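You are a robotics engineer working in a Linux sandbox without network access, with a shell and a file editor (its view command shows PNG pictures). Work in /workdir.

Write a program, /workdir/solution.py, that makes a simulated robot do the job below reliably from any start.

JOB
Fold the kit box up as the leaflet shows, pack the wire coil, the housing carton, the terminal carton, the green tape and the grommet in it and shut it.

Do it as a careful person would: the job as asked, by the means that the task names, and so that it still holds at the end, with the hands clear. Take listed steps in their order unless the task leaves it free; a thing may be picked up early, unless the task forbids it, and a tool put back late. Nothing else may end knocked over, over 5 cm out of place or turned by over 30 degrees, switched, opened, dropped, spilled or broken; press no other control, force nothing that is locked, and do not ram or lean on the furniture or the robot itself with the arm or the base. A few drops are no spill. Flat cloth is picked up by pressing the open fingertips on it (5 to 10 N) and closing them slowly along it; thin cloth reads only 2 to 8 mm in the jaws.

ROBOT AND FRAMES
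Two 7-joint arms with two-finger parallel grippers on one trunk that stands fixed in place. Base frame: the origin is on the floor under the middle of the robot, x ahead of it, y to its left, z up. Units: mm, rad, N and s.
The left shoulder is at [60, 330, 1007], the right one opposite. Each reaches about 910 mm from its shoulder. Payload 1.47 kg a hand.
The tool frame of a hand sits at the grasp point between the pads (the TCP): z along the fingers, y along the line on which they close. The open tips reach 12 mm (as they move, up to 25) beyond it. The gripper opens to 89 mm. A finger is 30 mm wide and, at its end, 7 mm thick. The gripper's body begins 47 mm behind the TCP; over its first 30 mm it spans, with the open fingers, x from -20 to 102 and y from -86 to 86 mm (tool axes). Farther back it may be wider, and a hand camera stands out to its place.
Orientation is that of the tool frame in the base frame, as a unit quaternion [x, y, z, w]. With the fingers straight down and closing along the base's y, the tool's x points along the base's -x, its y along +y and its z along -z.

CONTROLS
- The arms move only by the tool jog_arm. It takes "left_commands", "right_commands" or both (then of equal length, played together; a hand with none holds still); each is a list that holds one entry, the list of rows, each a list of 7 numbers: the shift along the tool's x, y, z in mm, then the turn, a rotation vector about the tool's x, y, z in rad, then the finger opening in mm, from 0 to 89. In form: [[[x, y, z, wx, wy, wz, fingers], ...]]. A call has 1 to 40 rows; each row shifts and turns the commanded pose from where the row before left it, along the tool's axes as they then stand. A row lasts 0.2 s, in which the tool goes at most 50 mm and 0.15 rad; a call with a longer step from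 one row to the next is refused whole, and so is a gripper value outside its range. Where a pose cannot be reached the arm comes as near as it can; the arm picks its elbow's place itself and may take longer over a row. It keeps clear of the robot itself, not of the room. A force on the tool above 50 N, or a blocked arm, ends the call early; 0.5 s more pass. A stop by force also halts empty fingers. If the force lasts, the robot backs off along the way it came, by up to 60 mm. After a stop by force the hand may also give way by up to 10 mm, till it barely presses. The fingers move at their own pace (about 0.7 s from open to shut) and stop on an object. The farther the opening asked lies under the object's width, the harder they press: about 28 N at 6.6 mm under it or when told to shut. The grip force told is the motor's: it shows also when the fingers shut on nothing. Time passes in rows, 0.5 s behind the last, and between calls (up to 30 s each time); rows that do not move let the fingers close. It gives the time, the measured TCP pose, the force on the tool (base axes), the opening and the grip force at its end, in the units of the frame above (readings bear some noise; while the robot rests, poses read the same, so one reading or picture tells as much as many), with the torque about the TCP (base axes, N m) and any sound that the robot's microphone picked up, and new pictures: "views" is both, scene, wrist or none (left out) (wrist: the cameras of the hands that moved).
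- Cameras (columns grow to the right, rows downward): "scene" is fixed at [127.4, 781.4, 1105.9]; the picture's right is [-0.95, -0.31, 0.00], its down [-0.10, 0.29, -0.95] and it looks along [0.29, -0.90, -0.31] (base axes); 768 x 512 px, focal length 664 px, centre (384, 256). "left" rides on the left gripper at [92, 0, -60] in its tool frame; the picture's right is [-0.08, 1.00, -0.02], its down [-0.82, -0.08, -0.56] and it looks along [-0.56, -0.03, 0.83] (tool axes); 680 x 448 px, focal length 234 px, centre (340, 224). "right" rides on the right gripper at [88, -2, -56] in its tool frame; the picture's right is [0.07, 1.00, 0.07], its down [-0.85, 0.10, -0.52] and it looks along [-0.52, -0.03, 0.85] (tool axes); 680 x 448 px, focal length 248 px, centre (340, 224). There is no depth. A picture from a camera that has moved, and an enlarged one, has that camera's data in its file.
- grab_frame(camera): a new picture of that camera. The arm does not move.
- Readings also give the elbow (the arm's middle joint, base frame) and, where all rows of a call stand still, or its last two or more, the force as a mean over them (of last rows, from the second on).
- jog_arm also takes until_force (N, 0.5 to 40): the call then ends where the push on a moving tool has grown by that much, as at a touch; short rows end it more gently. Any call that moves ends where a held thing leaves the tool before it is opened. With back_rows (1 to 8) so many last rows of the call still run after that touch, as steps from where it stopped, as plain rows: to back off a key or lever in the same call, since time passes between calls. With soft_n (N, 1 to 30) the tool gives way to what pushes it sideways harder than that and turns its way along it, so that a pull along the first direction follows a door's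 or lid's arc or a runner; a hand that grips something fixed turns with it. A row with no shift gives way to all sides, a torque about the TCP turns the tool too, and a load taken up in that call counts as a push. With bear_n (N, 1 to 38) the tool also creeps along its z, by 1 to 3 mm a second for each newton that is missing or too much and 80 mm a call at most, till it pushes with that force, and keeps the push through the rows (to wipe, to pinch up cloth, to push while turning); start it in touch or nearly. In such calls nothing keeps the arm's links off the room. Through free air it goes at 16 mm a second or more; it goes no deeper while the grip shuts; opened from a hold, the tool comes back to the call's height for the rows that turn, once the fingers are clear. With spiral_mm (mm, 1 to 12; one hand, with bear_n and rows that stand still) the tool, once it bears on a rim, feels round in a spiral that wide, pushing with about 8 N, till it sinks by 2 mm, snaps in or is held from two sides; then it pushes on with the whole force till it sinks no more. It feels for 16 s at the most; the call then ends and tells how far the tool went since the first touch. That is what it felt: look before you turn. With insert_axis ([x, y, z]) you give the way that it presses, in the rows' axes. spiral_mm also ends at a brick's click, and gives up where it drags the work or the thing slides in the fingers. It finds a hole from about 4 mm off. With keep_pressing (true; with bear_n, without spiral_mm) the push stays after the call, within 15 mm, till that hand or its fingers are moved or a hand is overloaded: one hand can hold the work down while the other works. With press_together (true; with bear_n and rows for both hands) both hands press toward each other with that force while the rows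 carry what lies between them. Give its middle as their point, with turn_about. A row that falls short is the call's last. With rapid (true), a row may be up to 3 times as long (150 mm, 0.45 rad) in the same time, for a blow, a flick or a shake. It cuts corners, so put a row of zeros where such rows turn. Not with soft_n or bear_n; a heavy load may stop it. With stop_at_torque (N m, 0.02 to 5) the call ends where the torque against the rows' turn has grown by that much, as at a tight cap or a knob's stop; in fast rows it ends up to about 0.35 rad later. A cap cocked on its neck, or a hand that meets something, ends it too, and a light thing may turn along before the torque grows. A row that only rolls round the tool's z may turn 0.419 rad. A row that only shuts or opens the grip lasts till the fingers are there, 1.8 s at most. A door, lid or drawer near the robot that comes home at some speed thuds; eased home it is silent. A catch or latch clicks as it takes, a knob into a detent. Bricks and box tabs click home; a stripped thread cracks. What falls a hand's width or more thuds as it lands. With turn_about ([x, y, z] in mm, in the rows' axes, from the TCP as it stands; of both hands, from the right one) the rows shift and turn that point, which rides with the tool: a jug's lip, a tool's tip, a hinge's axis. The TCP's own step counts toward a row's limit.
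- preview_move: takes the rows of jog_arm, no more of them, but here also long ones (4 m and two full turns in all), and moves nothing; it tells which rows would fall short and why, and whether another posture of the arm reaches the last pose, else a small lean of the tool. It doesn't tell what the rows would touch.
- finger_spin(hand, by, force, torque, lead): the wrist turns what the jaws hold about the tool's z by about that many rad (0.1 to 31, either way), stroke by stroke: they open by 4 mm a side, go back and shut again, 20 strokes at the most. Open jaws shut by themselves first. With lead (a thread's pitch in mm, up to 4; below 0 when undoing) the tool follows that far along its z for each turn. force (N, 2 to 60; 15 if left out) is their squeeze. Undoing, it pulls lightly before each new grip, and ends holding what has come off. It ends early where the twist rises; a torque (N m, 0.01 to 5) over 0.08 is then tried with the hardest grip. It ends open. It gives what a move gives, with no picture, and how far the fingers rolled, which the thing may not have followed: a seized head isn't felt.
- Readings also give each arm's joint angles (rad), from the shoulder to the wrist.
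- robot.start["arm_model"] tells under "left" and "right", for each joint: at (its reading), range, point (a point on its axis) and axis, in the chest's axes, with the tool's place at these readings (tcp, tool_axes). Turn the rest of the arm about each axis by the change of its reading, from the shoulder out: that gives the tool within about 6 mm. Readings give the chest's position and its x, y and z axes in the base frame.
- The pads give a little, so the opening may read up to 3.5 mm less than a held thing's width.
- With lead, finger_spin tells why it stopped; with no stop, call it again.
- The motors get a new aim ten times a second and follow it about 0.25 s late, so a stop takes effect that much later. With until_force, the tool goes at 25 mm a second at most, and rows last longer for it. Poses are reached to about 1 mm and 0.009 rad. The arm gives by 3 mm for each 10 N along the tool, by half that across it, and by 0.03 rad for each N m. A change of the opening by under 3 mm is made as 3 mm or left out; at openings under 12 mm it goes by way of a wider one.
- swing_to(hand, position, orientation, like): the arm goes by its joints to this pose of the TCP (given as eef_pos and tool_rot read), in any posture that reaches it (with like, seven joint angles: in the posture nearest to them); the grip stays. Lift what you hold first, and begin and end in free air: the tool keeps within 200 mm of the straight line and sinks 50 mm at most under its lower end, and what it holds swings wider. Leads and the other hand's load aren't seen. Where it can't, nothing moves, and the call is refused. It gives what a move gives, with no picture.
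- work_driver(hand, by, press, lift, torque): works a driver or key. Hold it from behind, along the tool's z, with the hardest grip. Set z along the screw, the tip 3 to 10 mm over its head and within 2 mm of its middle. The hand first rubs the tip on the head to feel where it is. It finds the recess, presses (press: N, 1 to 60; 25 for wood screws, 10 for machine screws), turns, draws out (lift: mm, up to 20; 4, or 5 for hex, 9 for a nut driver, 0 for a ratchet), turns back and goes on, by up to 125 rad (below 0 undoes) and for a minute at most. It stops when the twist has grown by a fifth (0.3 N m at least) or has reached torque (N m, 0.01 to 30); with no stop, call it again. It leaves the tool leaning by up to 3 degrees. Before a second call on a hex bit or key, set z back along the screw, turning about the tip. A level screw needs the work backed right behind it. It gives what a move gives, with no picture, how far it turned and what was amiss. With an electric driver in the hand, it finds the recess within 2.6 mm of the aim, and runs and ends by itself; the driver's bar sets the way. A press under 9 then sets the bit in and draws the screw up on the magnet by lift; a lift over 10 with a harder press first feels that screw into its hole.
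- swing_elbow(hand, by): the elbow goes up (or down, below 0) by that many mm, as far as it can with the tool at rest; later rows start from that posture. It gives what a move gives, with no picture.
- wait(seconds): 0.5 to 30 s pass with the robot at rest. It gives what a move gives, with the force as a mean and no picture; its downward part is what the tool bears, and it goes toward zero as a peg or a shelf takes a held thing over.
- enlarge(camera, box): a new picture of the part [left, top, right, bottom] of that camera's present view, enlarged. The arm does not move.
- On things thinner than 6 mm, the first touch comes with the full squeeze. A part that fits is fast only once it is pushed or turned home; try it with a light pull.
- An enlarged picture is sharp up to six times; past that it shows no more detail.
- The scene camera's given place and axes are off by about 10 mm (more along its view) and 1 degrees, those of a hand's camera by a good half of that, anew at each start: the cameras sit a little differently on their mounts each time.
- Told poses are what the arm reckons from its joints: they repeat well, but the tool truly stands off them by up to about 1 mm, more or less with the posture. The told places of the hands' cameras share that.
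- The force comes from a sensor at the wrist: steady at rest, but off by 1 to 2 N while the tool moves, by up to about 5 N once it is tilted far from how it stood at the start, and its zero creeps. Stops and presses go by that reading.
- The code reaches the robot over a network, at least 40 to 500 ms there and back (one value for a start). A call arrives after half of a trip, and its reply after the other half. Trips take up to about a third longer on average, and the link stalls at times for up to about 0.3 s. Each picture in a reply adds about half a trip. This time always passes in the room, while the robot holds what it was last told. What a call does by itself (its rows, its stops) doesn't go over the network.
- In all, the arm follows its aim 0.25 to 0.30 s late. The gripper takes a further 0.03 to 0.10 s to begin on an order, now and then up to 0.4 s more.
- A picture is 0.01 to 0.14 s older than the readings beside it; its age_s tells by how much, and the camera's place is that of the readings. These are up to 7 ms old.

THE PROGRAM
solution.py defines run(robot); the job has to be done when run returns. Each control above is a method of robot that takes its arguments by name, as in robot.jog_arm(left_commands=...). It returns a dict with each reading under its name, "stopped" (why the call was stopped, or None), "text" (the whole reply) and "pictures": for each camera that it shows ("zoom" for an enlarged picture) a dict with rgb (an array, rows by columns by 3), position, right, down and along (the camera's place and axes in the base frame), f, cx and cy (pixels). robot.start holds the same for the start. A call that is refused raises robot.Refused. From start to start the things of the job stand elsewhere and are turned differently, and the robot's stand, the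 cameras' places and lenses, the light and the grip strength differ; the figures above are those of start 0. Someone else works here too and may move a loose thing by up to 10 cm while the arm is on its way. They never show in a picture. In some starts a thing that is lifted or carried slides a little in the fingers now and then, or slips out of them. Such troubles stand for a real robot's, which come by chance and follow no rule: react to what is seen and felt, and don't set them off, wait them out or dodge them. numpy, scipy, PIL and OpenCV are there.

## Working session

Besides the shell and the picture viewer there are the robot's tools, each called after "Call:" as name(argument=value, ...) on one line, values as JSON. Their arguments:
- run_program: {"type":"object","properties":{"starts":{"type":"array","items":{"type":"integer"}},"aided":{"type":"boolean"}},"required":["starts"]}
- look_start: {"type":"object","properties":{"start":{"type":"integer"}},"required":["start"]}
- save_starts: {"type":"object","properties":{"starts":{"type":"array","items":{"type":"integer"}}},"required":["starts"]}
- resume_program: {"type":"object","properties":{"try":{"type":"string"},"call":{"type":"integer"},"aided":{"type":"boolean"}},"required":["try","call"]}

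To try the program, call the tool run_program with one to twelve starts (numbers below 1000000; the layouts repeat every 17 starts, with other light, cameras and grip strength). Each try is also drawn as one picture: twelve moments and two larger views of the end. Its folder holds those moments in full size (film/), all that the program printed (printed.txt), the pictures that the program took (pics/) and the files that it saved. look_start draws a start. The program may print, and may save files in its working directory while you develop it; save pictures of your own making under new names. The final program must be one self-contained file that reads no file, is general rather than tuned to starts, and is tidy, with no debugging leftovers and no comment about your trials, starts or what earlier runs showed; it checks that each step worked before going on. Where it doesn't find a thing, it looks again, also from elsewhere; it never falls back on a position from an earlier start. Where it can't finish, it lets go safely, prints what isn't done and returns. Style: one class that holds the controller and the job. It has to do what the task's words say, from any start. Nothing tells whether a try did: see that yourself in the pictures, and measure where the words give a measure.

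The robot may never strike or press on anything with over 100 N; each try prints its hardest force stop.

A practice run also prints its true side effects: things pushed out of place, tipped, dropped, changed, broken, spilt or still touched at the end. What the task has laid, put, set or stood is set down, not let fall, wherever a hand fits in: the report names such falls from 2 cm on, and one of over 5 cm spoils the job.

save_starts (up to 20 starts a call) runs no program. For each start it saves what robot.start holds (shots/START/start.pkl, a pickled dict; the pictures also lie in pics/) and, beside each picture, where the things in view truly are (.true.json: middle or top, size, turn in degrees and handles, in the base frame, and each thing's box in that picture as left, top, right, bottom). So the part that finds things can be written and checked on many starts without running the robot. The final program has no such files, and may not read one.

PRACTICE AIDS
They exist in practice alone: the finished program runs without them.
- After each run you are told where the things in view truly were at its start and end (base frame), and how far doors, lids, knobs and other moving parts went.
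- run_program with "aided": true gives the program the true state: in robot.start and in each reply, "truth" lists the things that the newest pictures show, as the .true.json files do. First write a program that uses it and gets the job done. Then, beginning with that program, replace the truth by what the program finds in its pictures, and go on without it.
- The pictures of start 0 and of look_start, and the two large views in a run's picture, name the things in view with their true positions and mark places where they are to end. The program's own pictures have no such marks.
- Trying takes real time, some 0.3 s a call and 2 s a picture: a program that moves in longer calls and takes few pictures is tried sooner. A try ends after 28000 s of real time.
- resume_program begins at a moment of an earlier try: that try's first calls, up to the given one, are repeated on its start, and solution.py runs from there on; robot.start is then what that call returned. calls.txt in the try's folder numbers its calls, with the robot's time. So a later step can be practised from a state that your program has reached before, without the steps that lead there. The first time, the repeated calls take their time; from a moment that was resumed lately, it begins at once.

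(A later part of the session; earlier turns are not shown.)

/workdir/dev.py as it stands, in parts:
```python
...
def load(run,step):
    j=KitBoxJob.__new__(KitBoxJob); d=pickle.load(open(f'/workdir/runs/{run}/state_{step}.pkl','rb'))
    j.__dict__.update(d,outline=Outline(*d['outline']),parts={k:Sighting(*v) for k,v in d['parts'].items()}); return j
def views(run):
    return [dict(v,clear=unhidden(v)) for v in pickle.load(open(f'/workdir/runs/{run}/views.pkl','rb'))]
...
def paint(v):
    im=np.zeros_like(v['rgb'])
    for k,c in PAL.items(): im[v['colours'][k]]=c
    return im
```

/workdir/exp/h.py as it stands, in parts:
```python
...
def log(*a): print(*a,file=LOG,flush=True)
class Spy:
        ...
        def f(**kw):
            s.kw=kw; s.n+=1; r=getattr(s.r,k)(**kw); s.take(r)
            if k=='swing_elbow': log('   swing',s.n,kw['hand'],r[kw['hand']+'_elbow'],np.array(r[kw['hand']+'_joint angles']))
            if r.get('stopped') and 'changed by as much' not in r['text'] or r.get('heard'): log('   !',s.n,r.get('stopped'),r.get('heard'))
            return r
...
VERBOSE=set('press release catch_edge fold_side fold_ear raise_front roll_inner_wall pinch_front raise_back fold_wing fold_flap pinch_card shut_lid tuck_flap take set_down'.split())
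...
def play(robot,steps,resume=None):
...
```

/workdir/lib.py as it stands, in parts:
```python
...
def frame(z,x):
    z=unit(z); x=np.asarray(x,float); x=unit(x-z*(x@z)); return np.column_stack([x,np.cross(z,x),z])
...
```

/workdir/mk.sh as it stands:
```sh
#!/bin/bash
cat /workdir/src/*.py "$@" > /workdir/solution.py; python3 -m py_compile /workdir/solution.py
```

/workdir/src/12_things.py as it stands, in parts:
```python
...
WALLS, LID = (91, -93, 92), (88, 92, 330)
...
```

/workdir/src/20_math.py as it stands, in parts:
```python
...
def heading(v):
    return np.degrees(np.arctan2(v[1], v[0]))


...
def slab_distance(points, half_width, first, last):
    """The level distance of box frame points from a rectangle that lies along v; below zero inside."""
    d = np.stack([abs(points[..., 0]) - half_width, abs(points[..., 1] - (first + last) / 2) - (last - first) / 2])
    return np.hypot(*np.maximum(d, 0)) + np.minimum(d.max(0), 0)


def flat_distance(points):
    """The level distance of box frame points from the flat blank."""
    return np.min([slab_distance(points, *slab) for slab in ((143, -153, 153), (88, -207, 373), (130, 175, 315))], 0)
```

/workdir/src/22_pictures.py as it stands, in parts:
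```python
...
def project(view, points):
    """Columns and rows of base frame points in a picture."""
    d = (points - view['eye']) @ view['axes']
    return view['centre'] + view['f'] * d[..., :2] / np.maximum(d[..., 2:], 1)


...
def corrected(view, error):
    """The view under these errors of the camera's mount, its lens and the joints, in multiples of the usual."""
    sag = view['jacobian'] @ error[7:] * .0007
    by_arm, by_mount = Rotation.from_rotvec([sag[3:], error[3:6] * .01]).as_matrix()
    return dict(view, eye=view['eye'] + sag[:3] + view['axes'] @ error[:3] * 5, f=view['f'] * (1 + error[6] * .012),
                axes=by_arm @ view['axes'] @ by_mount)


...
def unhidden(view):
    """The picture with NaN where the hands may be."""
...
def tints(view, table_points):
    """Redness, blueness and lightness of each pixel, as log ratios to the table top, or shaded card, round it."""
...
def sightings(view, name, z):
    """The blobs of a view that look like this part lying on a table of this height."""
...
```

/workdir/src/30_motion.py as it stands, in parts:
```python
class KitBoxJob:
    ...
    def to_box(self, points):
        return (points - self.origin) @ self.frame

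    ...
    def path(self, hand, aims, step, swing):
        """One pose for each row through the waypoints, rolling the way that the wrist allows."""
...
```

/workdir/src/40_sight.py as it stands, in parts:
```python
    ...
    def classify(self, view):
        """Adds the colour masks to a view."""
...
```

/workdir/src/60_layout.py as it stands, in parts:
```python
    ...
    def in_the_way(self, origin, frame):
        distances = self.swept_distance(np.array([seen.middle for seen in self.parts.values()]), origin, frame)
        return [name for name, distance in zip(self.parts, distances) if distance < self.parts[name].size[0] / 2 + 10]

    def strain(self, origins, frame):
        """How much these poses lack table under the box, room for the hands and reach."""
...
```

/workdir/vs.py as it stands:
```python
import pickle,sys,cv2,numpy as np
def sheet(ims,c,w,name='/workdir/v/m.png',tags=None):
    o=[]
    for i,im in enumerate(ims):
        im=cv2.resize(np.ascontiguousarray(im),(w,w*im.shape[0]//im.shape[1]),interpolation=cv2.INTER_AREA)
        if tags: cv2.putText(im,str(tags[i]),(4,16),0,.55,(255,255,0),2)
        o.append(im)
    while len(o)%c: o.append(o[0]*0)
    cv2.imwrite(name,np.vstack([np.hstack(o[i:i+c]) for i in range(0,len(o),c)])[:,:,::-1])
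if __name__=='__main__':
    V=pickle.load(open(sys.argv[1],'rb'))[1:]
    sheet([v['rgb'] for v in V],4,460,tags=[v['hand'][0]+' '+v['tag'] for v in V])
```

```bash
cd /workdir && cat > exp/rl.py <<'E'
_drag=KitBoxJob.drag
def drag(j,o,f):
    log('   want',o,'%.1f'%heading(f[:,1]),'have',j.origin,'%.1f'%heading(j.frame[:,1]),'strain',j.strain(o[None],f),j.strain(j.origin[None],j.frame),j.in_the_way(j.origin,j.frame)); return _drag(j,o,f)
KitBoxJob.drag=drag
VERBOSE.add('drag')
def run(robot):
    j=play(robot,['survey','lay_out'])
E
./mk.sh exp/h.py exp/rl.py; awk '{print $1,$2,$4}' runs/085_start1015/calls.txt | grep -v jog_arm | grep -v " wait" | tr '\n' ';' | cut -c1-2500
```

```text
4 8.4 grab_frame;6 10.2 grab_frame;9 13.7 grab_frame;11 15.6 grab_frame;16 31.6 swing_elbow;19 38.0 grab_frame;20 39.8 swing_elbow;23 47.0 grab_frame;25 53.1 swing_to;28 60.8 swing_elbow;31 66.3 grab_frame;34 73.6 grab_frame;38 83.6 grab_frame;52 114.1 grab_frame;59 133.7 swing_elbow;63 141.9 grab_frame;70 160.9 swing_elbow;74 169.9 grab_frame;77 173.5 grab_frame;95 219.9 grab_frame;112 265.2 swing_elbow;115 269.6 grab_frame;156 371.1 grab_frame;203 528.6 grab_frame;206 533.5 grab_frame;218 558.6 grab_frame;222 565.9 grab_frame;236 598.1 grab_frame;239 603.4 grab_frame;252 629.0 grab_frame;255 633.2 grab_frame;258 637.8 grab_frame;261 641.5 grab_frame;264 645.1 grab_frame;267 648.8 grab_frame;270 652.4 grab_frame;273 656.0 grab_frame;284 675.1 grab_frame;287 678.8 grab_frame;290 682.9 grab_frame;293 686.7 grab_frame;296 690.6 grab_frame;299 694.6 grab_frame;302 698.3 grab_frame;305 702.0 grab_frame;316 721.8 grab_frame;319 725.5 grab_frame;322 729.6 grab_frame;325 733.5 grab_frame;328 737.4 grab_frame;331 741.4 grab_frame;334 745.0 grab_frame;337 748.9 grab_frame;348 768.5 grab_frame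;351 772.2 grab_frame;354 776.2 grab_frame;357 780.1 grab_frame;360 784.2 grab_frame;363 788.2 grab_frame;366 791.8 grab_frame;369 795.5 grab_frame;372 800.8 grab_frame;387 831.0 grab_frame;399 856.8 grab_frame;403 865.0 grab_frame;415 890.1 grab_frame;418 895.0 grab_frame;428 916.0 swing_elbow;432 924.6 grab_frame;435 928.5 grab_frame;
```

Call:
run_program(starts=[1020], aided=true)

```text
start 1020: the program ran to its end; ended at 147 s after 73 calls; force stops 0; side effects: none; picture: runs/086_start1020/film.png
truly, at the start (base frame, mm): kit box middle [412.0, -158.0, 746.0], turned 0.0 degrees; wire coil middle [481.0, -420.0, 752.0]; kit box inside top [412.0, -156.0, 747.0], turned 0.0 degrees; housing carton middle [346.0, 311.0, 759.0], turned 56.0 degrees; terminal carton middle [435.0, -504.0, 758.0], turned -115.0 degrees; green tape middle [451.0, 292.0, 754.0], turned 120.0 degrees; grommet middle [533.0, -551.0, 757.0], turned 47.0 degrees; kit box lid middle [413.0, 81.0, 746.0], turned to 0.0 degrees (shut 90.0, open 0.0); kit box back wall middle [413.0, -36.0, 746.0], turned to -0.0 degrees (shut 90.0, open 0.0); kit box right lid wing middle [520.0, 84.0, 746.0], turned to 0.0 degrees (shut 90.0, open 0.0); kit box right back ear middle [530.0, -37.0, 746.0], turned to 0.0 degrees (shut 90.0, open 0.0); kit box left lid wing middle [306.0, 85.0, 746.0], turned to 0.0 degrees (shut 90.0, open 0.0); kit box inner wall middle [411.0, -337.0, 746.0], turned to 0.0 degrees (shut 90.0, open 0.0); kit box lid flap middle [414.0, 194.0, 746.0], turned to 0.0 degrees (shut 90.0, open 0.0); kit box left back ear middle [296.0, -35.0, 746.0], turned to 0.0 degrees (shut 90.0, open 0.0); kit box wall top middle [411.0, -309.0, 746.0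], turned to -0.0 degrees (shut 90.0, open 0.0)
truly, at the end (base frame, mm): kit box middle [422.0, -114.0, 746.0], turned -5.0 degrees; wire coil middle [481.0, -420.0, 752.0]; kit box inside top [423.0, -113.0, 747.0], turned -5.0 degrees; housing carton middle [346.0, 311.0, 759.0], turned 56.0 degrees; terminal carton middle [435.0, -504.0, 758.0], turned -115.0 degrees; green tape middle [535.0, 330.0, 754.0], turned 121.0 degrees; grommet middle [533.0, -551.0, 757.0], turned 47.0 degrees; kit box left side middle [306.0, -104.0, 746.0], turned to 0.0 degrees (shut 90.0, open 0.0); kit box back wall middle [433.0, 7.0, 746.0], turned to 0.0 degrees (shut 90.0, open 0.0); kit box left back ear middle [317.0, 17.0, 746.0], turned to 0.0 degrees (shut 90.0, open 0.0); kit box front wall middle [412.0, -236.0, 746.0], turned to -0.0 degrees (shut 90.0, open 0.0); kit box right side middle [539.0, -125.0, 746.0], turned to 0.0 degrees (shut 90.0, open 0.0); kit box left front ear middle [295.0, -226.0, 746.0], turned to 0.0 degrees (shut 90.0, open 0.0); kit box right back ear middle [550.0, -4.0, 746.0], turned to -0.0 degrees (shut 90.0, open 0.0); kit box wall top middle [409.0, -265.0, 746.0], turned to 0.0 degrees (shut 90.0, open 0.0); kit box lid middle [444.0, 124.0, 746.0], turned to 0.0 degrees (shut 90.0, open 0.0)
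truly, parts that move: kit box lid turns from 90 (shut) to 0 (open) degrees: 0 at the start, 0 to 0 on the way, 0 at the end; kit box back wall turns from 90 (shut) to 0 (open) degrees: -0 at the start, -0 to -0 on the way, 0 at the end; kit box right lid wing turns from 90 (shut) to 0 (open) degrees: 0 at the start, 0 to 0 on the way, 0 at the end; kit box right back ear turns from 90 (shut) to 0 (open) degrees: 0 at the start, 0 to 0 on the way, -0 at the end; kit box left lid wing turns from 90 (shut) to 0 (open) degrees: 0 at the start, 0 to 0 on the way, 0 at the end; kit box inner wall turns from 90 (shut) to 0 (open) degrees: 0 at the start, 0 to 0 on the way, 0 at the end; kit box lid flap turns from 90 (shut) to 0 (open) degrees: 0 at the start, 0 to 0 on the way, 0 at the end; kit box left back ear turns from 90 (shut) to 0 (open) degrees: 0 at the start, 0 to 0 on the way, 0 at the end
survey:33 lay_out:73 elbow -362@67
```

View /workdir/runs/085_start1015/film.png

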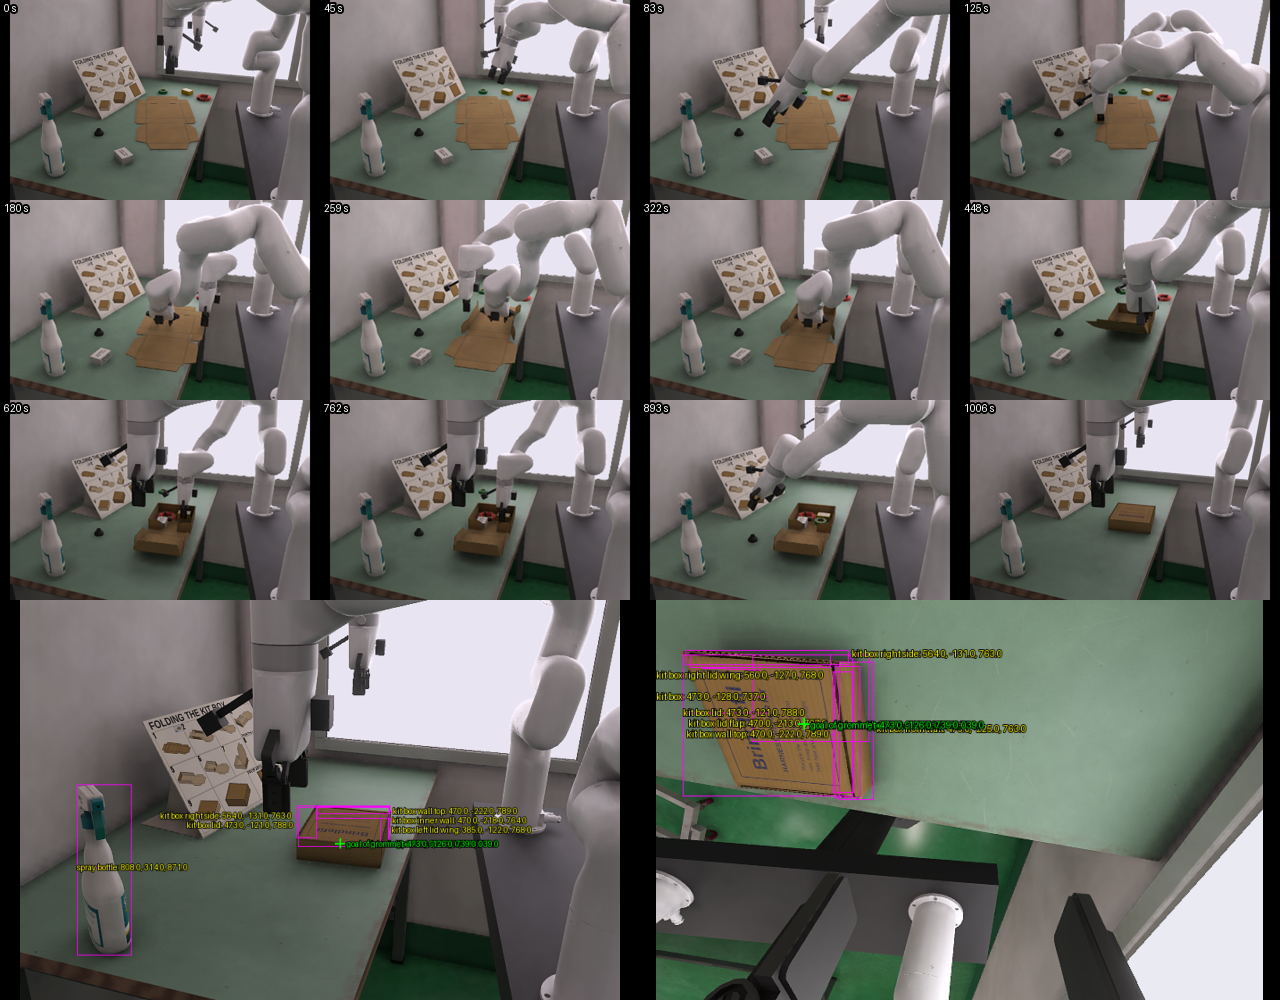

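```bash
cd /workdir && cut -c1-200 runs/086_start1020/log.txt; ls runs/085_start1015/pics/*.png | xargs -n1 basename | tr '\n' ' '; cat mont.py; cat dev.py
```

```text
   swing 16 left [209.1, 159.1, 1200.0] [ 0.8  0.7  0.2  1.7 -0.1  0.8  0.2]
33 t72   fit_outline  0.91  box -0.0 0.2 -0.1
33 t72   survey  dz 1.0 [  70. -261.] [84. 82.] d0.9 err [0.3 0.7] z7  | [-68. 468.] [67. 46.] d1.4 err [ 0.1 -1.5] z14  | [  25. -346.] [66. 47.] d1.4 err [ 0.6 -0.6] z13  | [ 38. 451.] [53. 52.] d0.
33 t72 == survey  
33 t72   work_pose  [ 412.3 -158.5  745. ] -0 -> [422.3 -98.5 745. ] -8 strain 1  
36 t78   inspect green tape [ 37. 451.] [53. 52.] d0.3 err [-0.2  0.1] z9   
38 t84     take l (37.2 450.6 7.4) F(0.2 0.5 0.1) w72.2/0  
39 t85     take l (37.2 450.6 2.7) F(0.2 0.6 0.1) w48.0/0  
40 t86     take l (37.2 450.6 2.2) F(0.2 0.6 0.3) w44.9/0  
41 t88     take l (37.2 450.6 2.0) F(0.3 0.4 0.2) w41.0/0  
42 t89     take l (37.2 450.6 1.8) F(0.1 0.5 0.2) w37.8/0  
42 t89   take green tape None room14 w52.4 fits1 l (37.2 450.6 1.8) F(0.1 0.5 0.2) w37.8/0  
44 t92   transfer green tape False [ 37. 451.] [53. 52.] d0.3 err [-81.2  -6.2] z9  l (36.6 451.6 67.4) F(0.3 0.4 -0.3) w46.0/0  
50 t99   inspect green tape [118. 457.] [52. 52.] d0.2 err [-0.  -0.3] z9   
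52 t105     take l (119.1 456.2 7.2) F(0.2 0.5 0.1) w71.8/0  
53 t106     take l (118.9 456.5 3.1) F(0.3 0.1 0.1) w51.9/18  
53 t106   take green tape [ 0.   0.  25.5] room14 w51.6 fits1 l (118.9 456.5 3.1) F(0.3 0.1 0.1) w51.9/18  
54 t108     set_down l (121.2 488.3 48.6) F(0.1 0.0 -0.2) w51.9/18  
55 t109     set_down l (120.6 488.0 65.5) F(-0.1 -0.0 -0.2) w51.9/18  
56 t112     set_down l (121.1 488.3 8.5) F(0.2 0.2 -0.6) w51.9/18  
57 t114     set_down l (121.8 488.2 3.1) F(0.4 0.3 0.2) w51.9/18  
57 t114   set_down  True dz0.0 l (121.8 488.2 3.1) F(0.4 0.3 0.2) w51.9/18  
59 t118   transfer green tape True [121. 489.] [52. 52.] d0.2 err [0. 0.] z9  l (120.9 488.3 69.7) F(0.4 0.1 -0.1) w60.5/0  
63 t124   fit_outline  0.93  
   want [422.3 -98.5 745. ] 81.8 have [ 412.4 -158.5  745. ] 89.8 strain [1.2] [29.3] ['wire coil']
66 t132     drag r (113.1 -120.2 6.6) F(-0.1 -0.3 -0.2) w0.0/22  
67 t134     drag r (113.5 -119.5 2.7) F(-3.5 -2.5 10.3) w0.0/22  
68 t136     drag r (114.3 -120.9 3.3) F(-0.1 -3.3 6.9) w0.0/22  box 2.4 -18.3 3.0
69 t138     drag r (113.1 -120.0 110.5) F(0.1 -0.8 -0.1) w0.0/22  box 2.4 -15.6 3.0
   ! short 69 the left arm fell short by 12 mm 
69 t138   drag   
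73 t146   fit_outline  0.96  box 0.1 0.0 -0.1
73 t146 == lay_out  
000_left.png 000_right.png 000_scene.png 005_left.png 007_right.png 011_left.png 013_right.png 024_left.png 029_left.png 040_right.png 044_right.png 050_left.png 068_right.png 083_right.png 097_right.png 100_right.png 122_right.png 145_right.png 192_right.png 246_right.png 249_right.png 262_right.png 266_left.png 281_right.png 284_right.png 298_right.png 301_right.png 304_right.png 307_right.png 310_right.png 313_right.png 316_right.png 320_right.png 331_right.png 334_right.png 337_right.png 340_right.png 344_right.png 347_right.png 350_right.png 353_right.png 364_right.png 368_right.png 371_right.png 374_right.png 377_right.png 380_right.png 383_right.png 386_right.png 398_right.png 401_right.png 404_right.png 407_right.png 410_right.png 413_right.png 416_right.png 419_right.png 422_right.png 438_right.png 451_right.png 455_left.png 467_left.png 471_left.png 485_right.png 488_right.png #!/usr/bin/env python3
import sys,cv2,numpy as np,glob,os
# mont.py cols width files...
c=int(sys.argv[1]); w=int(sys.argv[2]); ims=[]
for f in sys.argv[3:]:
    im=cv2.imread(f); im=cv2.resize(im,(w,w*2//3),interpolation=cv2.INTER_AREA)
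    if os.environ.get('G'): im=(255*(im/255.)**float(os.environ['G'])).astype(np.uint8)
    cv2.putText(im,os.path.basename(f)[:-4],(4,18),0,.6,(0,255,255),2); ims.append(im)
while len(ims)%c: ims.append(ims[0]*0)
cv2.imwrite('/workdir/v/m.png',np.vstack([np.hstack(ims[i:i+c]) for i in range(0,len(ims),c)]))
import pickle,glob,re,sys,time
exec(''.join(open(f).read() for f in sorted(glob.glob('/workdir/src/*.py'))))
from vs import sheet
np.set_printoptions(precision=2, suppress=True, linewidth=200)
def surveys(pat='runs/04[89]_start*/survey.pkl'):
    for f in sorted(glob.glob('/workdir/'+pat),key=lambda f:int(re.findall(r'start(\d+)',f)[0])):
        yield int(re.findall(r'start(\d+)',f)[0]),pickle.load(open(f,'rb'))
LOC={'kit box':(0,0),'kit box lid':(0,239.5),'kit box back wall':(0,122.5),'kit box lid flap':(0,351.5),'kit box left side':(-117,0),'kit box right side':(117,0),'kit box front wall':(0,-122.5),'kit box inner wall':(0,-179.5),'kit box left front ear':(-117.5,-122.5),'kit box left back ear':(-117.5,121.5),'kit box left lid wing':(-107,243),'kit box right lid wing':(107,243)}
def truepose(T):
    A=np.array([LOC[k] for k in LOC if k in T],float); C=np.array([T[k]['centre'][:2] for k in LOC if k in T])
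    a=A-A.mean(0); c=C-C.mean(0); yaw=np.degrees(np.arctan2((a[:,0]*c[:,1]-a[:,1]*c[:,0]).sum(),(a*c).sum()))
    B=turn(Z,yaw); o=C.mean(0)-B[:2,:2]@A.mean(0)
    return np.array([*o,T['kit box']['foot_top_z'][0]]),yaw
def job():
    j=KitBoxJob.__new__(KitBoxJob); j.flat=np.ones(len(OUTLINE),bool); j.bare=j.card_tint=None; j.parts={}; j.packed=[]
    j.shoulder=lambda h:np.array([60,330.*SIDE[h],1007]); return j
def load(run,step):
    j=KitBoxJob.__new__(KitBoxJob); d=pickle.load(open(f'/workdir/runs/{run}/state_{step}.pkl','rb'))
    j.__dict__.update(d,outline=Outline(*d['outline']),parts={k:Sighting(*v) for k,v in d['parts'].items()}); return j
def views(run):
    return [dict(v,clear=unhidden(v)) for v in pickle.load(open(f'/workdir/runs/{run}/views.pkl','rb'))]
PAL={'table':(0,70,60),'card':(120,80,40),'red':(255,0,0),'white':(255,255,255),'yellow':(255,255,0),'green':(0,255,0),'black':(80,80,255)}
def paint(v):
    im=np.zeros_like(v['rgb'])
    for k,c in PAL.items(): im[v['colours'][k]]=c
    return im
```

```bash
cd /workdir && for d in runs/069_* runs/071_* runs/083_*; do echo -n "${d#runs/} "; grep -E "work_pose|  drag " $d/log.txt | sed -E 's/^[0-9]+ t[0-9]+ +//; s/work_pose//; s/ +/ /g' | tr '\n' '|'; echo; done | cut -c1-210; python3 mont.py 3 440 runs/085_start1015/pics/{284,298,301,304,320,331}_right.png
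```

```text
069_start53  [ 533. -202.6 734.5] -17 -> [503. -97.6 734.5] -9 strain 2 |drag box 11.2 -17.8 1.1|
069_start58  [579.8 -76.5 733.5] 3 -> [529.8 -76.5 733.5] -9 strain 2 |drag box 7.4 5.6 -0.4|
069_start61  [ 640.4 -122.9 732.3] 0 -> [560.4 147.1 732.3] 4 strain 31 |drag box 18.8 -39.5 3.9|drag box 3.9 -8.4 1.1|
069_start62  [457. -83.1 739.1] -10 -> [417. -53.1 739.1] -2 strain 2 |drag box 11.4 -15.2 1.5|
069_start63  [ 536.5 -253.6 736.5] 13 -> [ 456.5 -103.6 736.5] -3 strain 0 |drag box 26.9 -43.8 7.5|drag box 5.9 -9.9 1.9|
069_start66  [ 510.8 -155.5 746.1] -6 -> [ 470.8 -110.5 746.1] 2 strain 7 |drag box 11.9 -21.9 2.4|drag box 3.7 -7.3 1.4|
069_start67  [610.8 29.4 741.5] -7 -> [ 530.8 -105.6 741.5] -3 strain 12 |drag box 15.9 28.5 -4.1|drag box 4.9 8.1 -1.4|
069_start68  [ 412. -157.6 745.1] -0 -> [422. -37.6 745.1] -8 strain 7 |drag box 8.0 -20.2 3.5|drag box 3.3 -6.0 1.4|drag box 2.4 -4.1 1.0|
069_start69  [516.6 -93.8 742.8] 45 -> [506.6 -93.8 742.8] 9 strain 2 |drag box -3.1 1.4 3.6|drag box -1.4 2.0 1.0|
069_start70  [ 532.4 -202.7 734.4] -17 -> [502.4 -97.7 734.4] -5 strain 3 |drag box 8.9 -21.5 0.9|
069_start71  [632.2 -16.1 738.2] 14 -> [532.2 43.9 738.2] 10 strain 2 |drag box 6.4 -8.1 -0.4|drag box 2.1 -3.3 -0.0|
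069_start72  [556. -80.4 748.6] 23 -> [526. -95.4 748.6] 3 strain 3 |drag box -0.6 7.6 2.0|
071_start73  [ 551.3 -132.2 740.8] 1 -> [ 481.3 -117.2 740.8] 5 strain 5 |drag box 11.8 -7.2 2.1|
071_start75  [579.3 -77.2 733.1] 3 -> [519.3 -77.2 733.1] -5 strain 0 |drag box 7.6 3.8 -0.9|
071_start76  [622.1 23.6 739.9] 50 -> [542.1 83.6 739.9] 6 strain 15 |drag box 6.4 -14.4 7.5|drag box 1.8 -2.7 1.5|
071_start77  [ 564.5 -166.3 731. ] 10 -> [ 484.5 -121.3 731. ] 2 strain 0 |drag box 10.2 -9.7 -1.2|
071_start78  [ 640.3 -123. 732.5] 0 -> [560.3 147. 732.5] 4 strain 31 |drag box 17.6 -38.2 3.4|drag box 4.7 -9.4 0.8|
071_start79  [457. -83.6 737.7] -10 -> [417. -83.6 737.7] -6 strain 2 |drag box 6.9 1.4 -0.1|
071_start81  [619.8 152. 744.9] -186 -> [499.8 137. 744.9] -178 strain 7 |drag box 6.6 -1.0 0.1|
071_start82  [ 518. -130. 735.7] 11 -> [ 488. -115. 735.7] 3 strain 0 |drag box 4.4 -1.1 0.4|
071_start90  [ 551.8 -131.7 740.6] 1 -> [ 481.8 -116.7 740.6] 5 strain 5 |drag box 11.4 -9.4 2.1|
071_start91  [ 479.3 -122.4 741.6] -10 -> [459.3 -92.4 741.6] 2 strain 0 |drag box 3.2 -12.4 -1.0|
071_start96  [456.9 -83.3 737.8] -10 -> [416.9 -53.3 737.8] -2 strain 2 |drag box 10.3 -9.4 1.1|
071_start98  [619.6 151.4 744.8] -186 -> [499.6 106.4 744.8] -186 strain 1 |drag box 11.1 -11.8 -1.8|
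083_start114  [ 536.5 -254.4 736.7] 13 -> [ 466.5 -119.4 736.7] -3 strain 1 |drag box 18.3 -30.8 6.0|drag box 2.8 -8.5 1.9|
083_start115  [619.6 151.4 743.9] -186 -> [499.6 106.4 743.9] -182 strain 3 |drag box 12.8 -11.4 -2.7|
083_start132  [619.1 151.9 744.7] -186 -> [499.1 106.9 744.7] -186 strain 1 |drag box 11.9 -10.5 -1.8|
083_start149  [619.7 151.3 744.7] -186 -> [499.7 106.3 744.7] -186 strain 2 |drag box 7.4 -5.7 -0.6|
083_start46  [ 536.4 -254.5 736.3] 13 -> [ 466.4 -119.5 736.3] -3 strain 1 |drag box 20.0 -31.6 5.7|drag box 3.1 -6.6 1.6|
083_start64  [619.2 151.1 744.7] -186 -> [499.2 106.1 744.7] -182 strain 1 |drag box 7.0 -3.4 0.7|
083_start81  [620. 152. 745.] -186 -> [500. 107. 745.] -182 strain 2 |drag box 5.4 -3.5 0.6|
083_start96  [457.1 -83.3 737.7] -10 -> [427.1 -83.3 737.7] -6 strain 3 |drag box 6.8 1.3 -0.9|
```

View /workdir/v/m.png

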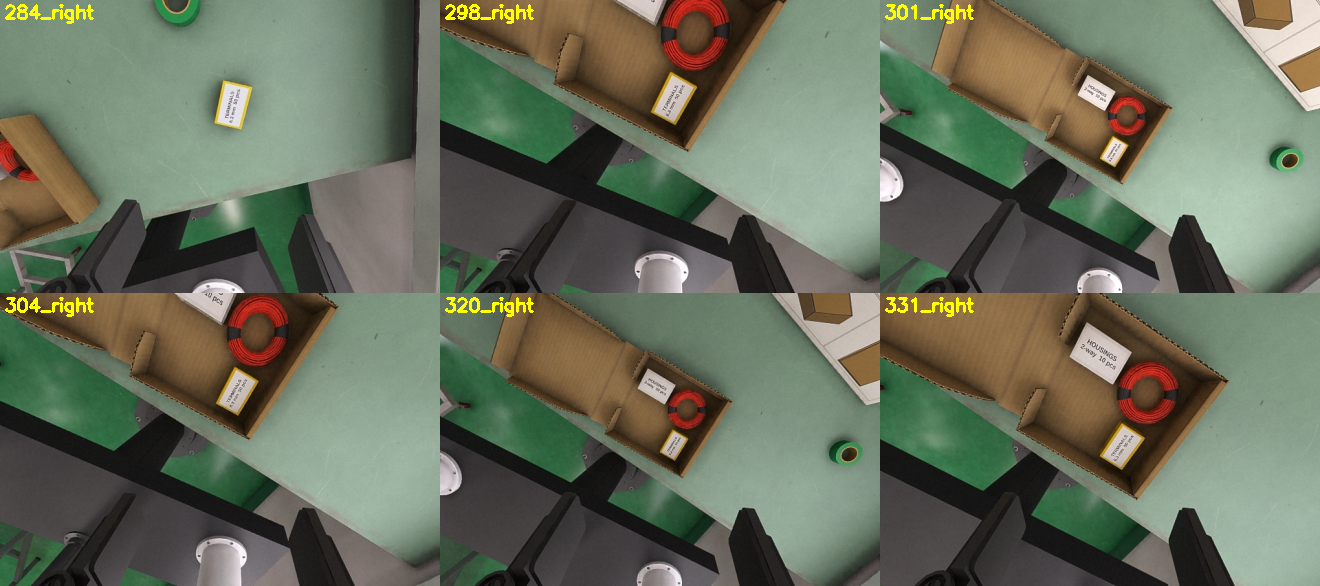

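```bash
cd /workdir && cat runs/085_start1015/pics/298_right.json; cat > t34.py <<'E'
from dev import *
import json
def pic(run,n):
    d=json.load(open(f'runs/{run}/pics/{n}.json')); rgb=cv2.imread(f'runs/{run}/pics/{n}.png')[...,::-1].copy()
    A=np.column_stack([d['right'],d['down'],d['along']]); hand=n.split('_')[1]
    M={'left':np.column_stack([[-0.08,1,-.02],[-.82,-.08,-.56],[-.56,-.03,.83]]),'right':np.column_stack([[.07,1,.07],[-.85,.1,-.52],[-.52,-.03,.85]])}[hand]
    R=A@M.T; eye=np.array(d['position'])
    v=dict(hand=hand,rgb=rgb,eye=eye,f=d['f'],axes=A,centre=np.array([d['cx'],d['cy']])-.5,hands={hand:(eye-R@[90,0,-58],R,89)})
    return dict(v,clear=unhidden(v))
if __name__=='__main__':
    j=load('083_start46','fold_lid'); print(j.card_tint)
    ims=[]
    for n in ('298','301','304','331'):
        v=j.classify(pic('085_start1015',n+'_right'))
        print(n,list(sightings(v,'terminal carton',j.origin[2])))
        ims.append(np.vstack([v['rgb'][:280,220:500],paint(v)[:280,220:500]]))
    cv2.imwrite('v/m.png',np.hstack(ims)[...,::-1])
E
python3 t34.py
```

```text
{"position": [466.4, -156.9, 1015.5], "right": [0.4252, -0.9024, -0.0703], "down": [-0.8097, -0.414, 0.4159], "along": [-0.4045, -0.12, -0.9067], "f": 281.4, "cx": 340.0, "cy": 224.0, "age_s": 0.039}[ 0.35 -0.21 -0.05]
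298 [Sighting(doubt=np.float64(0.4232071547574344), middle=array([ 424.87, -176.34,  736.3 ]), size=(61.73649597167969, 42.51173400878906), angle=178.0312728881836)]
301 [Sighting(doubt=np.float64(0.7687306209288266), middle=array([ 425.24, -174.1 ,  736.3 ]), size=(63.352291107177734, 46.172210693359375), angle=177.56503295898438)]
304 [Sighting(doubt=np.float64(0.3377744537099441), middle=array([ 424.72, -176.5 ,  736.3 ]), size=(61.276912689208984, 42.3604621887207), angle=178.6573944091797)]
331 [Sighting(doubt=np.float64(1.3754991037941087), middle=array([ 426.08, -164.06,  736.3 ]), size=(62.91488265991211, 57.90667724609375), angle=177.63519287109375)]
```

View /workdir/v/m.png

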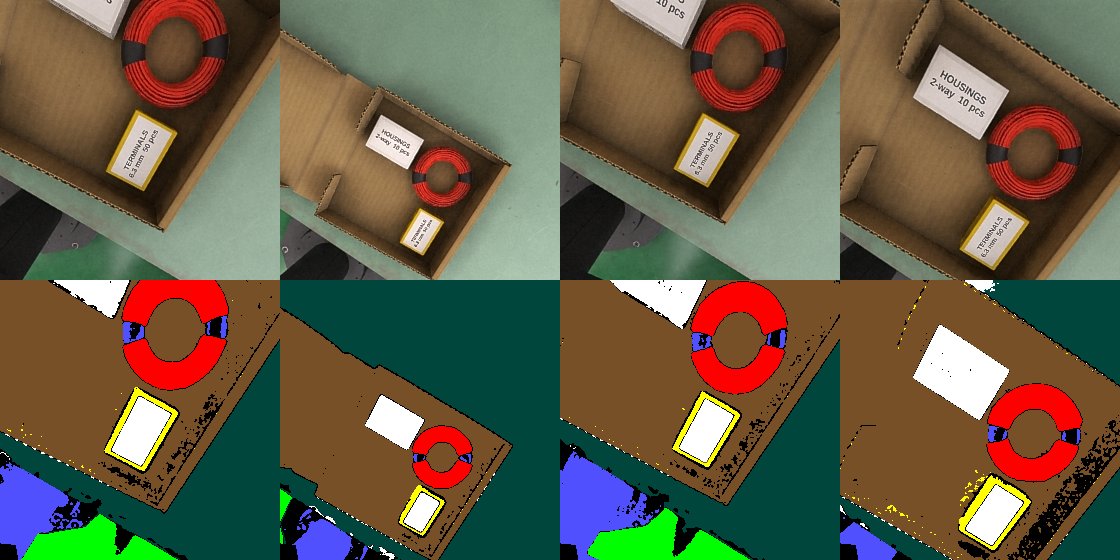

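```bash
cd /workdir && cat > t35.py <<'E'
import dev
from dev import *
from multiprocessing import Pool
import os
_col=colours
OFF=[(.08,-.35),(.12,-.35),(.16,-.35),(.2,-.35),(.24,-.35),(.28,-.35),(.32,-.35),(.12,0),(.16,0),(.2,0),(.24,0)]
def one(run):
    try: j=load(run,'survey'); V=views(run)
    except Exception as e: return []
    out=[]
    for v in V:
        if v['n']<34: v=corrected(v,j.lens_error[v['hand']])
        j.origin,j.frame=v['origin'].copy(),v['frame']
        if v['n']<34: k=load(run,'survey'); j.origin,j.frame=k.origin,k.frame
        pts=j.bare; tint=tints(v,pts[flat_distance(j.to_box(pts))>5]); C=_col(tint,j.card_tint); red,blue,light=np.moveaxis(tint,-1,0)
        for name in ('terminal carton','housing carton'):
            t=v['truth'].get(name)
            if not t or t.get('tilt'): continue
            c=np.array(t['centre'],float); px=project(v,c[None])[0]
            if not(50<px[0]<630 and 50<px[1]<260): continue
            slant=np.linalg.norm((c-v['eye'])[:2])/(v['eye'][2]-c[2])
            inbox=v['outline'][2]>10 and slab_distance(j.to_box(c),*WALLS)<0
            row=[]
            for o,l in OFF:
                C['yellow']=(blue<j.card_tint[1]-o)&(red>.08)&(red<.65)&(light>l)
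                S=list(sightings(dict(v,colours=C),name,j.origin[2]))
                s=min(S,key=lambda s:s.doubt) if S else None
                row.append((np.linalg.norm((s.middle-c)[:2]),s.size[1]-sorted(t['size'][:2])[0]) if s else (np.nan,np.nan))
            out.append((run,v['n'],name,inbox,slant,np.array(row),j.card_tint))
    return out
runs=[os.path.basename(d) for p in('069','071','078','083') for d in glob.glob(f'runs/{p}_*')]
with Pool(8) as p: R=sum(p.map(one,runs),[])
pickle.dump(R,open('v/t35.pkl','wb'))
print('card blue',np.percentile([r[6][1] for r in R],[0,10,50,90,100]))
print(OFF)
for name in ('terminal carton','housing carton'):
  for inbox in (0,1):
    for lo,hi in ((0,.35),(.35,1.3)):
        A=np.array([r[5] for r in R if r[2]==name and r[3]==inbox and lo<=r[4]<hi])
        if len(A): print(name[:4],'in' if inbox else 'out',hi,len(A),'miss',np.isnan(A[...,0]).sum(0),'wrong',(A[...,0]>30).sum(0),'>2.5',(A[...,0]>2.5).sum(0),'dw',np.nanmedian(A[...,1],0).round(1))
E
nproc; time python3 t35.py 2>&1 | tail -20
```

```text
2
card blue [-0.3  -0.25 -0.12 -0.04  0.04]
[(0.08, -0.35), (0.12, -0.35), (0.16, -0.35), (0.2, -0.35), (0.24, -0.35), (0.28, -0.35), (0.32, -0.35), (0.12, 0), (0.16, 0), (0.2, 0), (0.24, 0)]
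term out 0.35 79 miss [ 3  5  6  7  7  9 13  6  6  8  8] wrong [3 1 0 0 0 0 0 0 0 0 0] >2.5 [ 6  4  4 10 13 11  9  1  1  4  5] dw [ 2.9  2.4  2.   1.5  1.1  0.5 -0.   0.6  0.5  0.3 -0. ]
term out 1.3 73 miss [ 8 10  8 13 15 17 20  9 10 15 19] wrong [8 0 2 0 0 0 0 1 2 0 0] >2.5 [46 42 45 44 44 45 42 23 25 26 28] dw [ 4.8  4.4  2.9  2.5  1.7  0.4 -0.1  0.7 -0.2 -1.  -1.7]
term in 0.35 125 miss [11  2  1  1  1  1  1  1  1  1  1] wrong [2 0 0 0 0 0 0 1 0 0 0] >2.5 [20 11  2  2  2  2  1  3  2  2  2] dw [6.2 5.6 5.  4.8 4.6 4.5 4.3 3.1 3.  2.9 2.7]
term in 1.3 40 miss [13 13 13 13 13 13 13 12 12 12 12] wrong [2 0 0 0 0 0 0 0 0 0 0] >2.5 [18 16 15 14 14 14 14 12 12 12 12] dw [9.7 9.3 8.9 8.2 7.6 7.3 7.1 4.2 3.8 3.6 3.5]
hous out 0.35 101 miss [0 0 0 0 0 0 0 0 0 0 0] wrong [0 0 0 0 0 0 0 0 0 0 0] >2.5 [7 7 7 7 7 7 7 7 7 7 7] dw [0.2 0.2 0.2 0.2 0.2 0.2 0.2 0.2 0.2 0.2 0.2]
hous out 1.3 29 miss [2 2 2 2 2 2 2 2 2 2 2] wrong [0 0 0 0 0 0 0 0 0 0 0] >2.5 [18 18 18 18 18 18 18 18 18 18 18] dw [1.1 1.1 1.1 1.1 1.1 1.1 1.1 1.1 1.1 1.1 1.1]
hous in 0.35 157 miss [20 13 13 13 13 13 13 13 13 13 13] wrong [0 0 0 0 0 0 0 0 0 0 0] >2.5 [12 10 10 10 10 10 10 10 10 10 10] dw [2.8 2.7 2.6 2.6 2.6 2.6 2.6 2.6 2.6 2.6 2.6]
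hous in 1.3 14 miss [6 6 5 5 5 5 5 5 5 5 5] wrong [0 0 0 0 0 0 0 0 0 0 0] >2.5 [3 3 3 3 3 3 3 3 3 3 3] dw [6.6 6.6 6.6 6.6 6.6 6.6 6.6 6.6 6.6 6.6 6.6]
real	1m25.299s
user	2m36.846s
sys	0m6.809s
```

```bash
cd /workdir && sed -i 's/^OFF=.*/OFF=[(.16,-.35),(.06,0),(.09,0),(.12,0),(.16,0),(.03,.1),(.06,.1),(.09,.1),(.12,.1),(.16,.1),(.06,.2),(.12,.2)]/; s/Pool(8)/Pool(2)/' t35.py && python3 t35.py 2>&1 | tail -9; python3 - <<'E'
import pickle,numpy as np
R=pickle.load(open('/workdir/v/t35.pkl','rb'))
for r in R:
    if r[2][0]=='t' and r[4]<.35 and np.isnan(r[5][3,0]): print(r[0],r[1],r[3],round(r[4],2),np.isnan(r[5][:,0]).astype(int),r[6].round(2))
E
```

```text
[(0.16, -0.35), (0.06, 0), (0.09, 0), (0.12, 0), (0.16, 0), (0.03, 0.1), (0.06, 0.1), (0.09, 0.1), (0.12, 0.1), (0.16, 0.1), (0.06, 0.2), (0.12, 0.2)]
term out 0.35 79 miss [ 6  5  6  6  6  3  6  6  7  8  9 11] wrong [0 1 0 0 0 3 0 0 0 0 0 0] >2.5 [4 3 1 1 1 4 1 1 1 1 0 0] dw [ 2.   0.8  0.7  0.6  0.5 -0.1 -0.2 -0.2 -0.2 -0.3 -1.1 -1.1]
term out 1.3 73 miss [ 8  8  8  9 10  9 10  8 10 14 14 14] wrong [ 2 15  4  1  2  7  2  2  0  0  0  0] >2.5 [45 38 25 23 25 25 20 22 20 17 19 21] dw [ 2.9  1.3  1.1  0.7 -0.2  0.5  0.3 -0.3 -0.2 -0.7 -1.  -1.3]
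term in 0.35 125 miss [1 1 1 1 1 0 1 1 1 1 1 1] wrong [0 2 2 1 0 4 1 1 0 0 0 0] >2.5 [2 7 4 3 2 7 4 3 2 2 2 3] dw [5.  3.2 3.1 3.1 3.  2.7 2.4 2.4 2.3 2.3 1.7 1.7]
term in 1.3 40 miss [13  9 11 12 12  3  8 11 12 12 12 12] wrong [ 0  5  3  0  0 14  5  1  0  0  0  0] >2.5 [15 16 14 12 12 24 16 12 11 12 12 12] dw [8.9 3.6 3.6 4.2 3.8 1.5 2.5 2.8 2.7 2.6 1.5 1.5]
hous out 0.35 101 miss [0 0 0 0 0 0 0 0 0 0 0 0] wrong [0 0 0 0 0 0 0 0 0 0 0 0] >2.5 [7 7 7 7 7 7 7 7 7 7 7 7] dw [0.2 0.2 0.2 0.2 0.2 0.2 0.2 0.2 0.2 0.2 0.2 0.2]
hous out 1.3 29 miss [2 2 2 2 2 2 2 2 2 2 2 2] wrong [0 0 0 0 0 0 0 0 0 0 0 0] >2.5 [18 18 18 18 18 18 18 18 18 18 18 18] dw [1.1 1.1 1.1 1.1 1.1 1.1 1.1 1.1 1.1 1.1 1.1 1.1]
hous in 0.35 157 miss [13 26 15 13 13 20 14 13 13 13 13 13] wrong [0 0 0 0 0 0 0 0 0 0 0 0] >2.5 [10 11 12 10 10 11 10 10 10 10 10 10] dw [2.6 2.7 2.6 2.6 2.6 2.7 2.6 2.6 2.6 2.6 2.6 2.6]
hous in 1.3 14 miss [5 6 5 5 5 5 5 5 5 5 5 5] wrong [0 0 0 0 0 0 0 0 0 0 0 0] >2.5 [3 2 3 3 3 3 3 3 3 3 3 3] dw [6.6 6.6 6.6 6.6 6.6 6.6 6.6 6.6 6.6 6.6 6.6 6.6]
071_start75 272 True 0.25 [1 1 1 1 1 0 1 1 1 1 1 1] [ 0.37 -0.25 -0.01]
071_start96 205 False 0.11 [1 1 1 1 1 1 1 1 1 1 1 1] [ 0.43 -0.04 -0.03]
078_start96 197 False 0.12 [1 0 1 1 1 0 1 1 1 1 1 1] [ 0.43 -0.04 -0.03]
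078_start46 188 False 0.07 [1 1 1 1 1 1 1 1 1 1 1 1] [ 0.35 -0.21 -0.05]
083_start96 215 False 0.12 [1 1 1 1 1 0 1 1 1 1 1 1] [ 0.43 -0.04 -0.03]
083_start96 229 False 0.12 [1 1 1 1 1 0 1 1 1 1 1 1] [ 0.43 -0.04 -0.03]
083_start46 213 False 0.07 [1 1 1 1 1 1 1 1 1 1 1 1] [ 0.35 -0.21 -0.05]
```

```bash
cd /workdir && cat > t36.py <<'E'
from t34 import *
import dev
j=load('083_start46','survey'); j.card_tint=None; j.classify(pic('085_start1015','024_left')); print(j.card_tint)
k=load('083_start46','fold_lid'); k.card_tint=j.card_tint
ims=[]
for n in ('298','301','304','310','331','337','364','398','422'):
    v=pic('085_start1015',n+'_right'); tint=tints(v,k.bare[flat_distance(k.to_box(k.bare))>5]); red,blue,light=np.moveaxis(tint,-1,0)
    v=k.classify(v); o=[]
    for off,l in((.16,-.35),(.12,0),(.16,0),(.2,0),(.12,.1),(.16,.1),(.2,.1)):
        v['colours']['yellow']=(blue<k.card_tint[1]-off)&(red>.08)&(red<.65)&(light>l)
        S=list(sightings(v,'terminal carton',k.origin[2])); s=min(S,key=lambda s:s.doubt) if S else None
        o.append('%.0f,%.0f %.0fx%.0f'%(*s.middle[:2],*s.size) if s else '-')
        if n in('298','331') and (off,l) in((.16,-.35),(.16,.1)): ims.append(paint(v)[:280,220:500])
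    print(n,' | '.join(o))
cv2.imwrite('v/m.png',np.hstack(ims)[...,::-1])
E
python3 t36.py
```

```text
[ 0.33 -0.14 -0.03]
298 - | 425,-177 60x41 | 425,-177 60x41 | 425,-177 60x41 | 425,-177 60x41 | 425,-177 60x41 | 425,-177 60x41
301 425,-172 64x55 | 424,-175 60x42 | 424,-175 60x42 | 424,-175 60x42 | 424,-176 59x42 | 424,-176 59x42 | 424,-176 59x42
304 - | 425,-177 60x41 | 425,-177 60x41 | 425,-177 60x41 | 438,-108 62x46 | 425,-177 60x41 | 425,-177 60x41
310 - | - | 459,-106 65x37 | - | 478,-20 54x33 | - | -
331 - | - | - | - | 442,-99 64x48 | 446,-101 52x47 | -
337 427,-163 66x58 | 459,-109 65x45 | 425,-170 61x42 | 425,-170 61x42 | 455,-104 58x38 | 425,-170 60x42 | 425,-170 60x42
364 - | - | 483,-16 75x42 | - | 438,-97 54x46 | 444,-96 47x41 | -
398 - | - | 484,-17 74x43 | - | 440,-93 68x43 | 444,-95 40x40 | -
422 - | - | - | - | - | - | -
```

View /workdir/v/m.png

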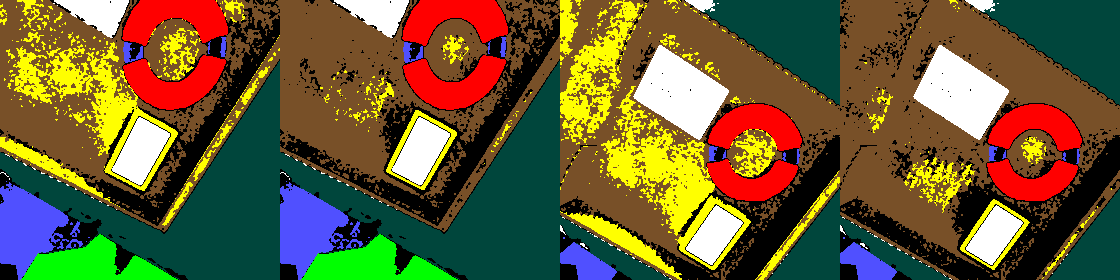

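```bash
cd /workdir && cat > t37.py <<'E'
from t34 import *
k=load('083_start46','fold_lid')
v=pic('085_start1015','331_right'); tint=tints(v,k.bare[flat_distance(k.to_box(k.bare))>5])
for nm,(x,y) in dict(lid=(230,40),floor=(290,180),near=(325,215),corner=(425,235),wall=(450,225),side=(300,252),hole=(413,150)).items(): print(nm,tint[y-3:y+4,x-3:x+4].mean((0,1)),tint[y-3:y+4,x-3:x+4].std((0,1)),v['rgb'][y,x])
print(tint[215,348:366].T)
E
python3 t37.py
```

```text
lid [ 0.35 -0.29  0.04] [0.   0.01 0.01] [140 108  70]
floor [ 0.38 -0.31  0.1 ] [0.01 0.01 0.02] [126  95  58]
near [ 0.38 -0.29  0.02] [0.01 0.01 0.03] [104  78  50]
corner [ 0.45 -0.45 -0.85] [0.02 0.04 0.08] [42 29 12]
wall [ 0.48 -0.41 -0.51] [0.01 0.03 0.03] [78 51 29]
side [ 0.42 -0.33 -0.2 ] [0.01 0.02 0.03] [87 62 36]
hole [ 0.43 -0.31  0.17] [0.01 0.01 0.02] [106  75  46]
[[ 0.4   0.41  0.41  0.41  0.41  0.4   0.39  0.4   0.42  0.43  0.42  0.43  0.46  0.43  0.37  0.34  0.34  0.33]
 [-0.37 -0.35 -0.35 -0.35 -0.34 -0.36 -0.42 -0.54 -0.79 -0.98 -1.1  -1.37 -1.83 -1.9  -1.51 -1.27 -1.22 -1.05]
 [-0.27 -0.29 -0.31 -0.33 -0.34 -0.36 -0.39 -0.41 -0.41 -0.27 -0.12 -0.08 -0.09  0.07  0.41  0.65  0.72  0.72]]
```

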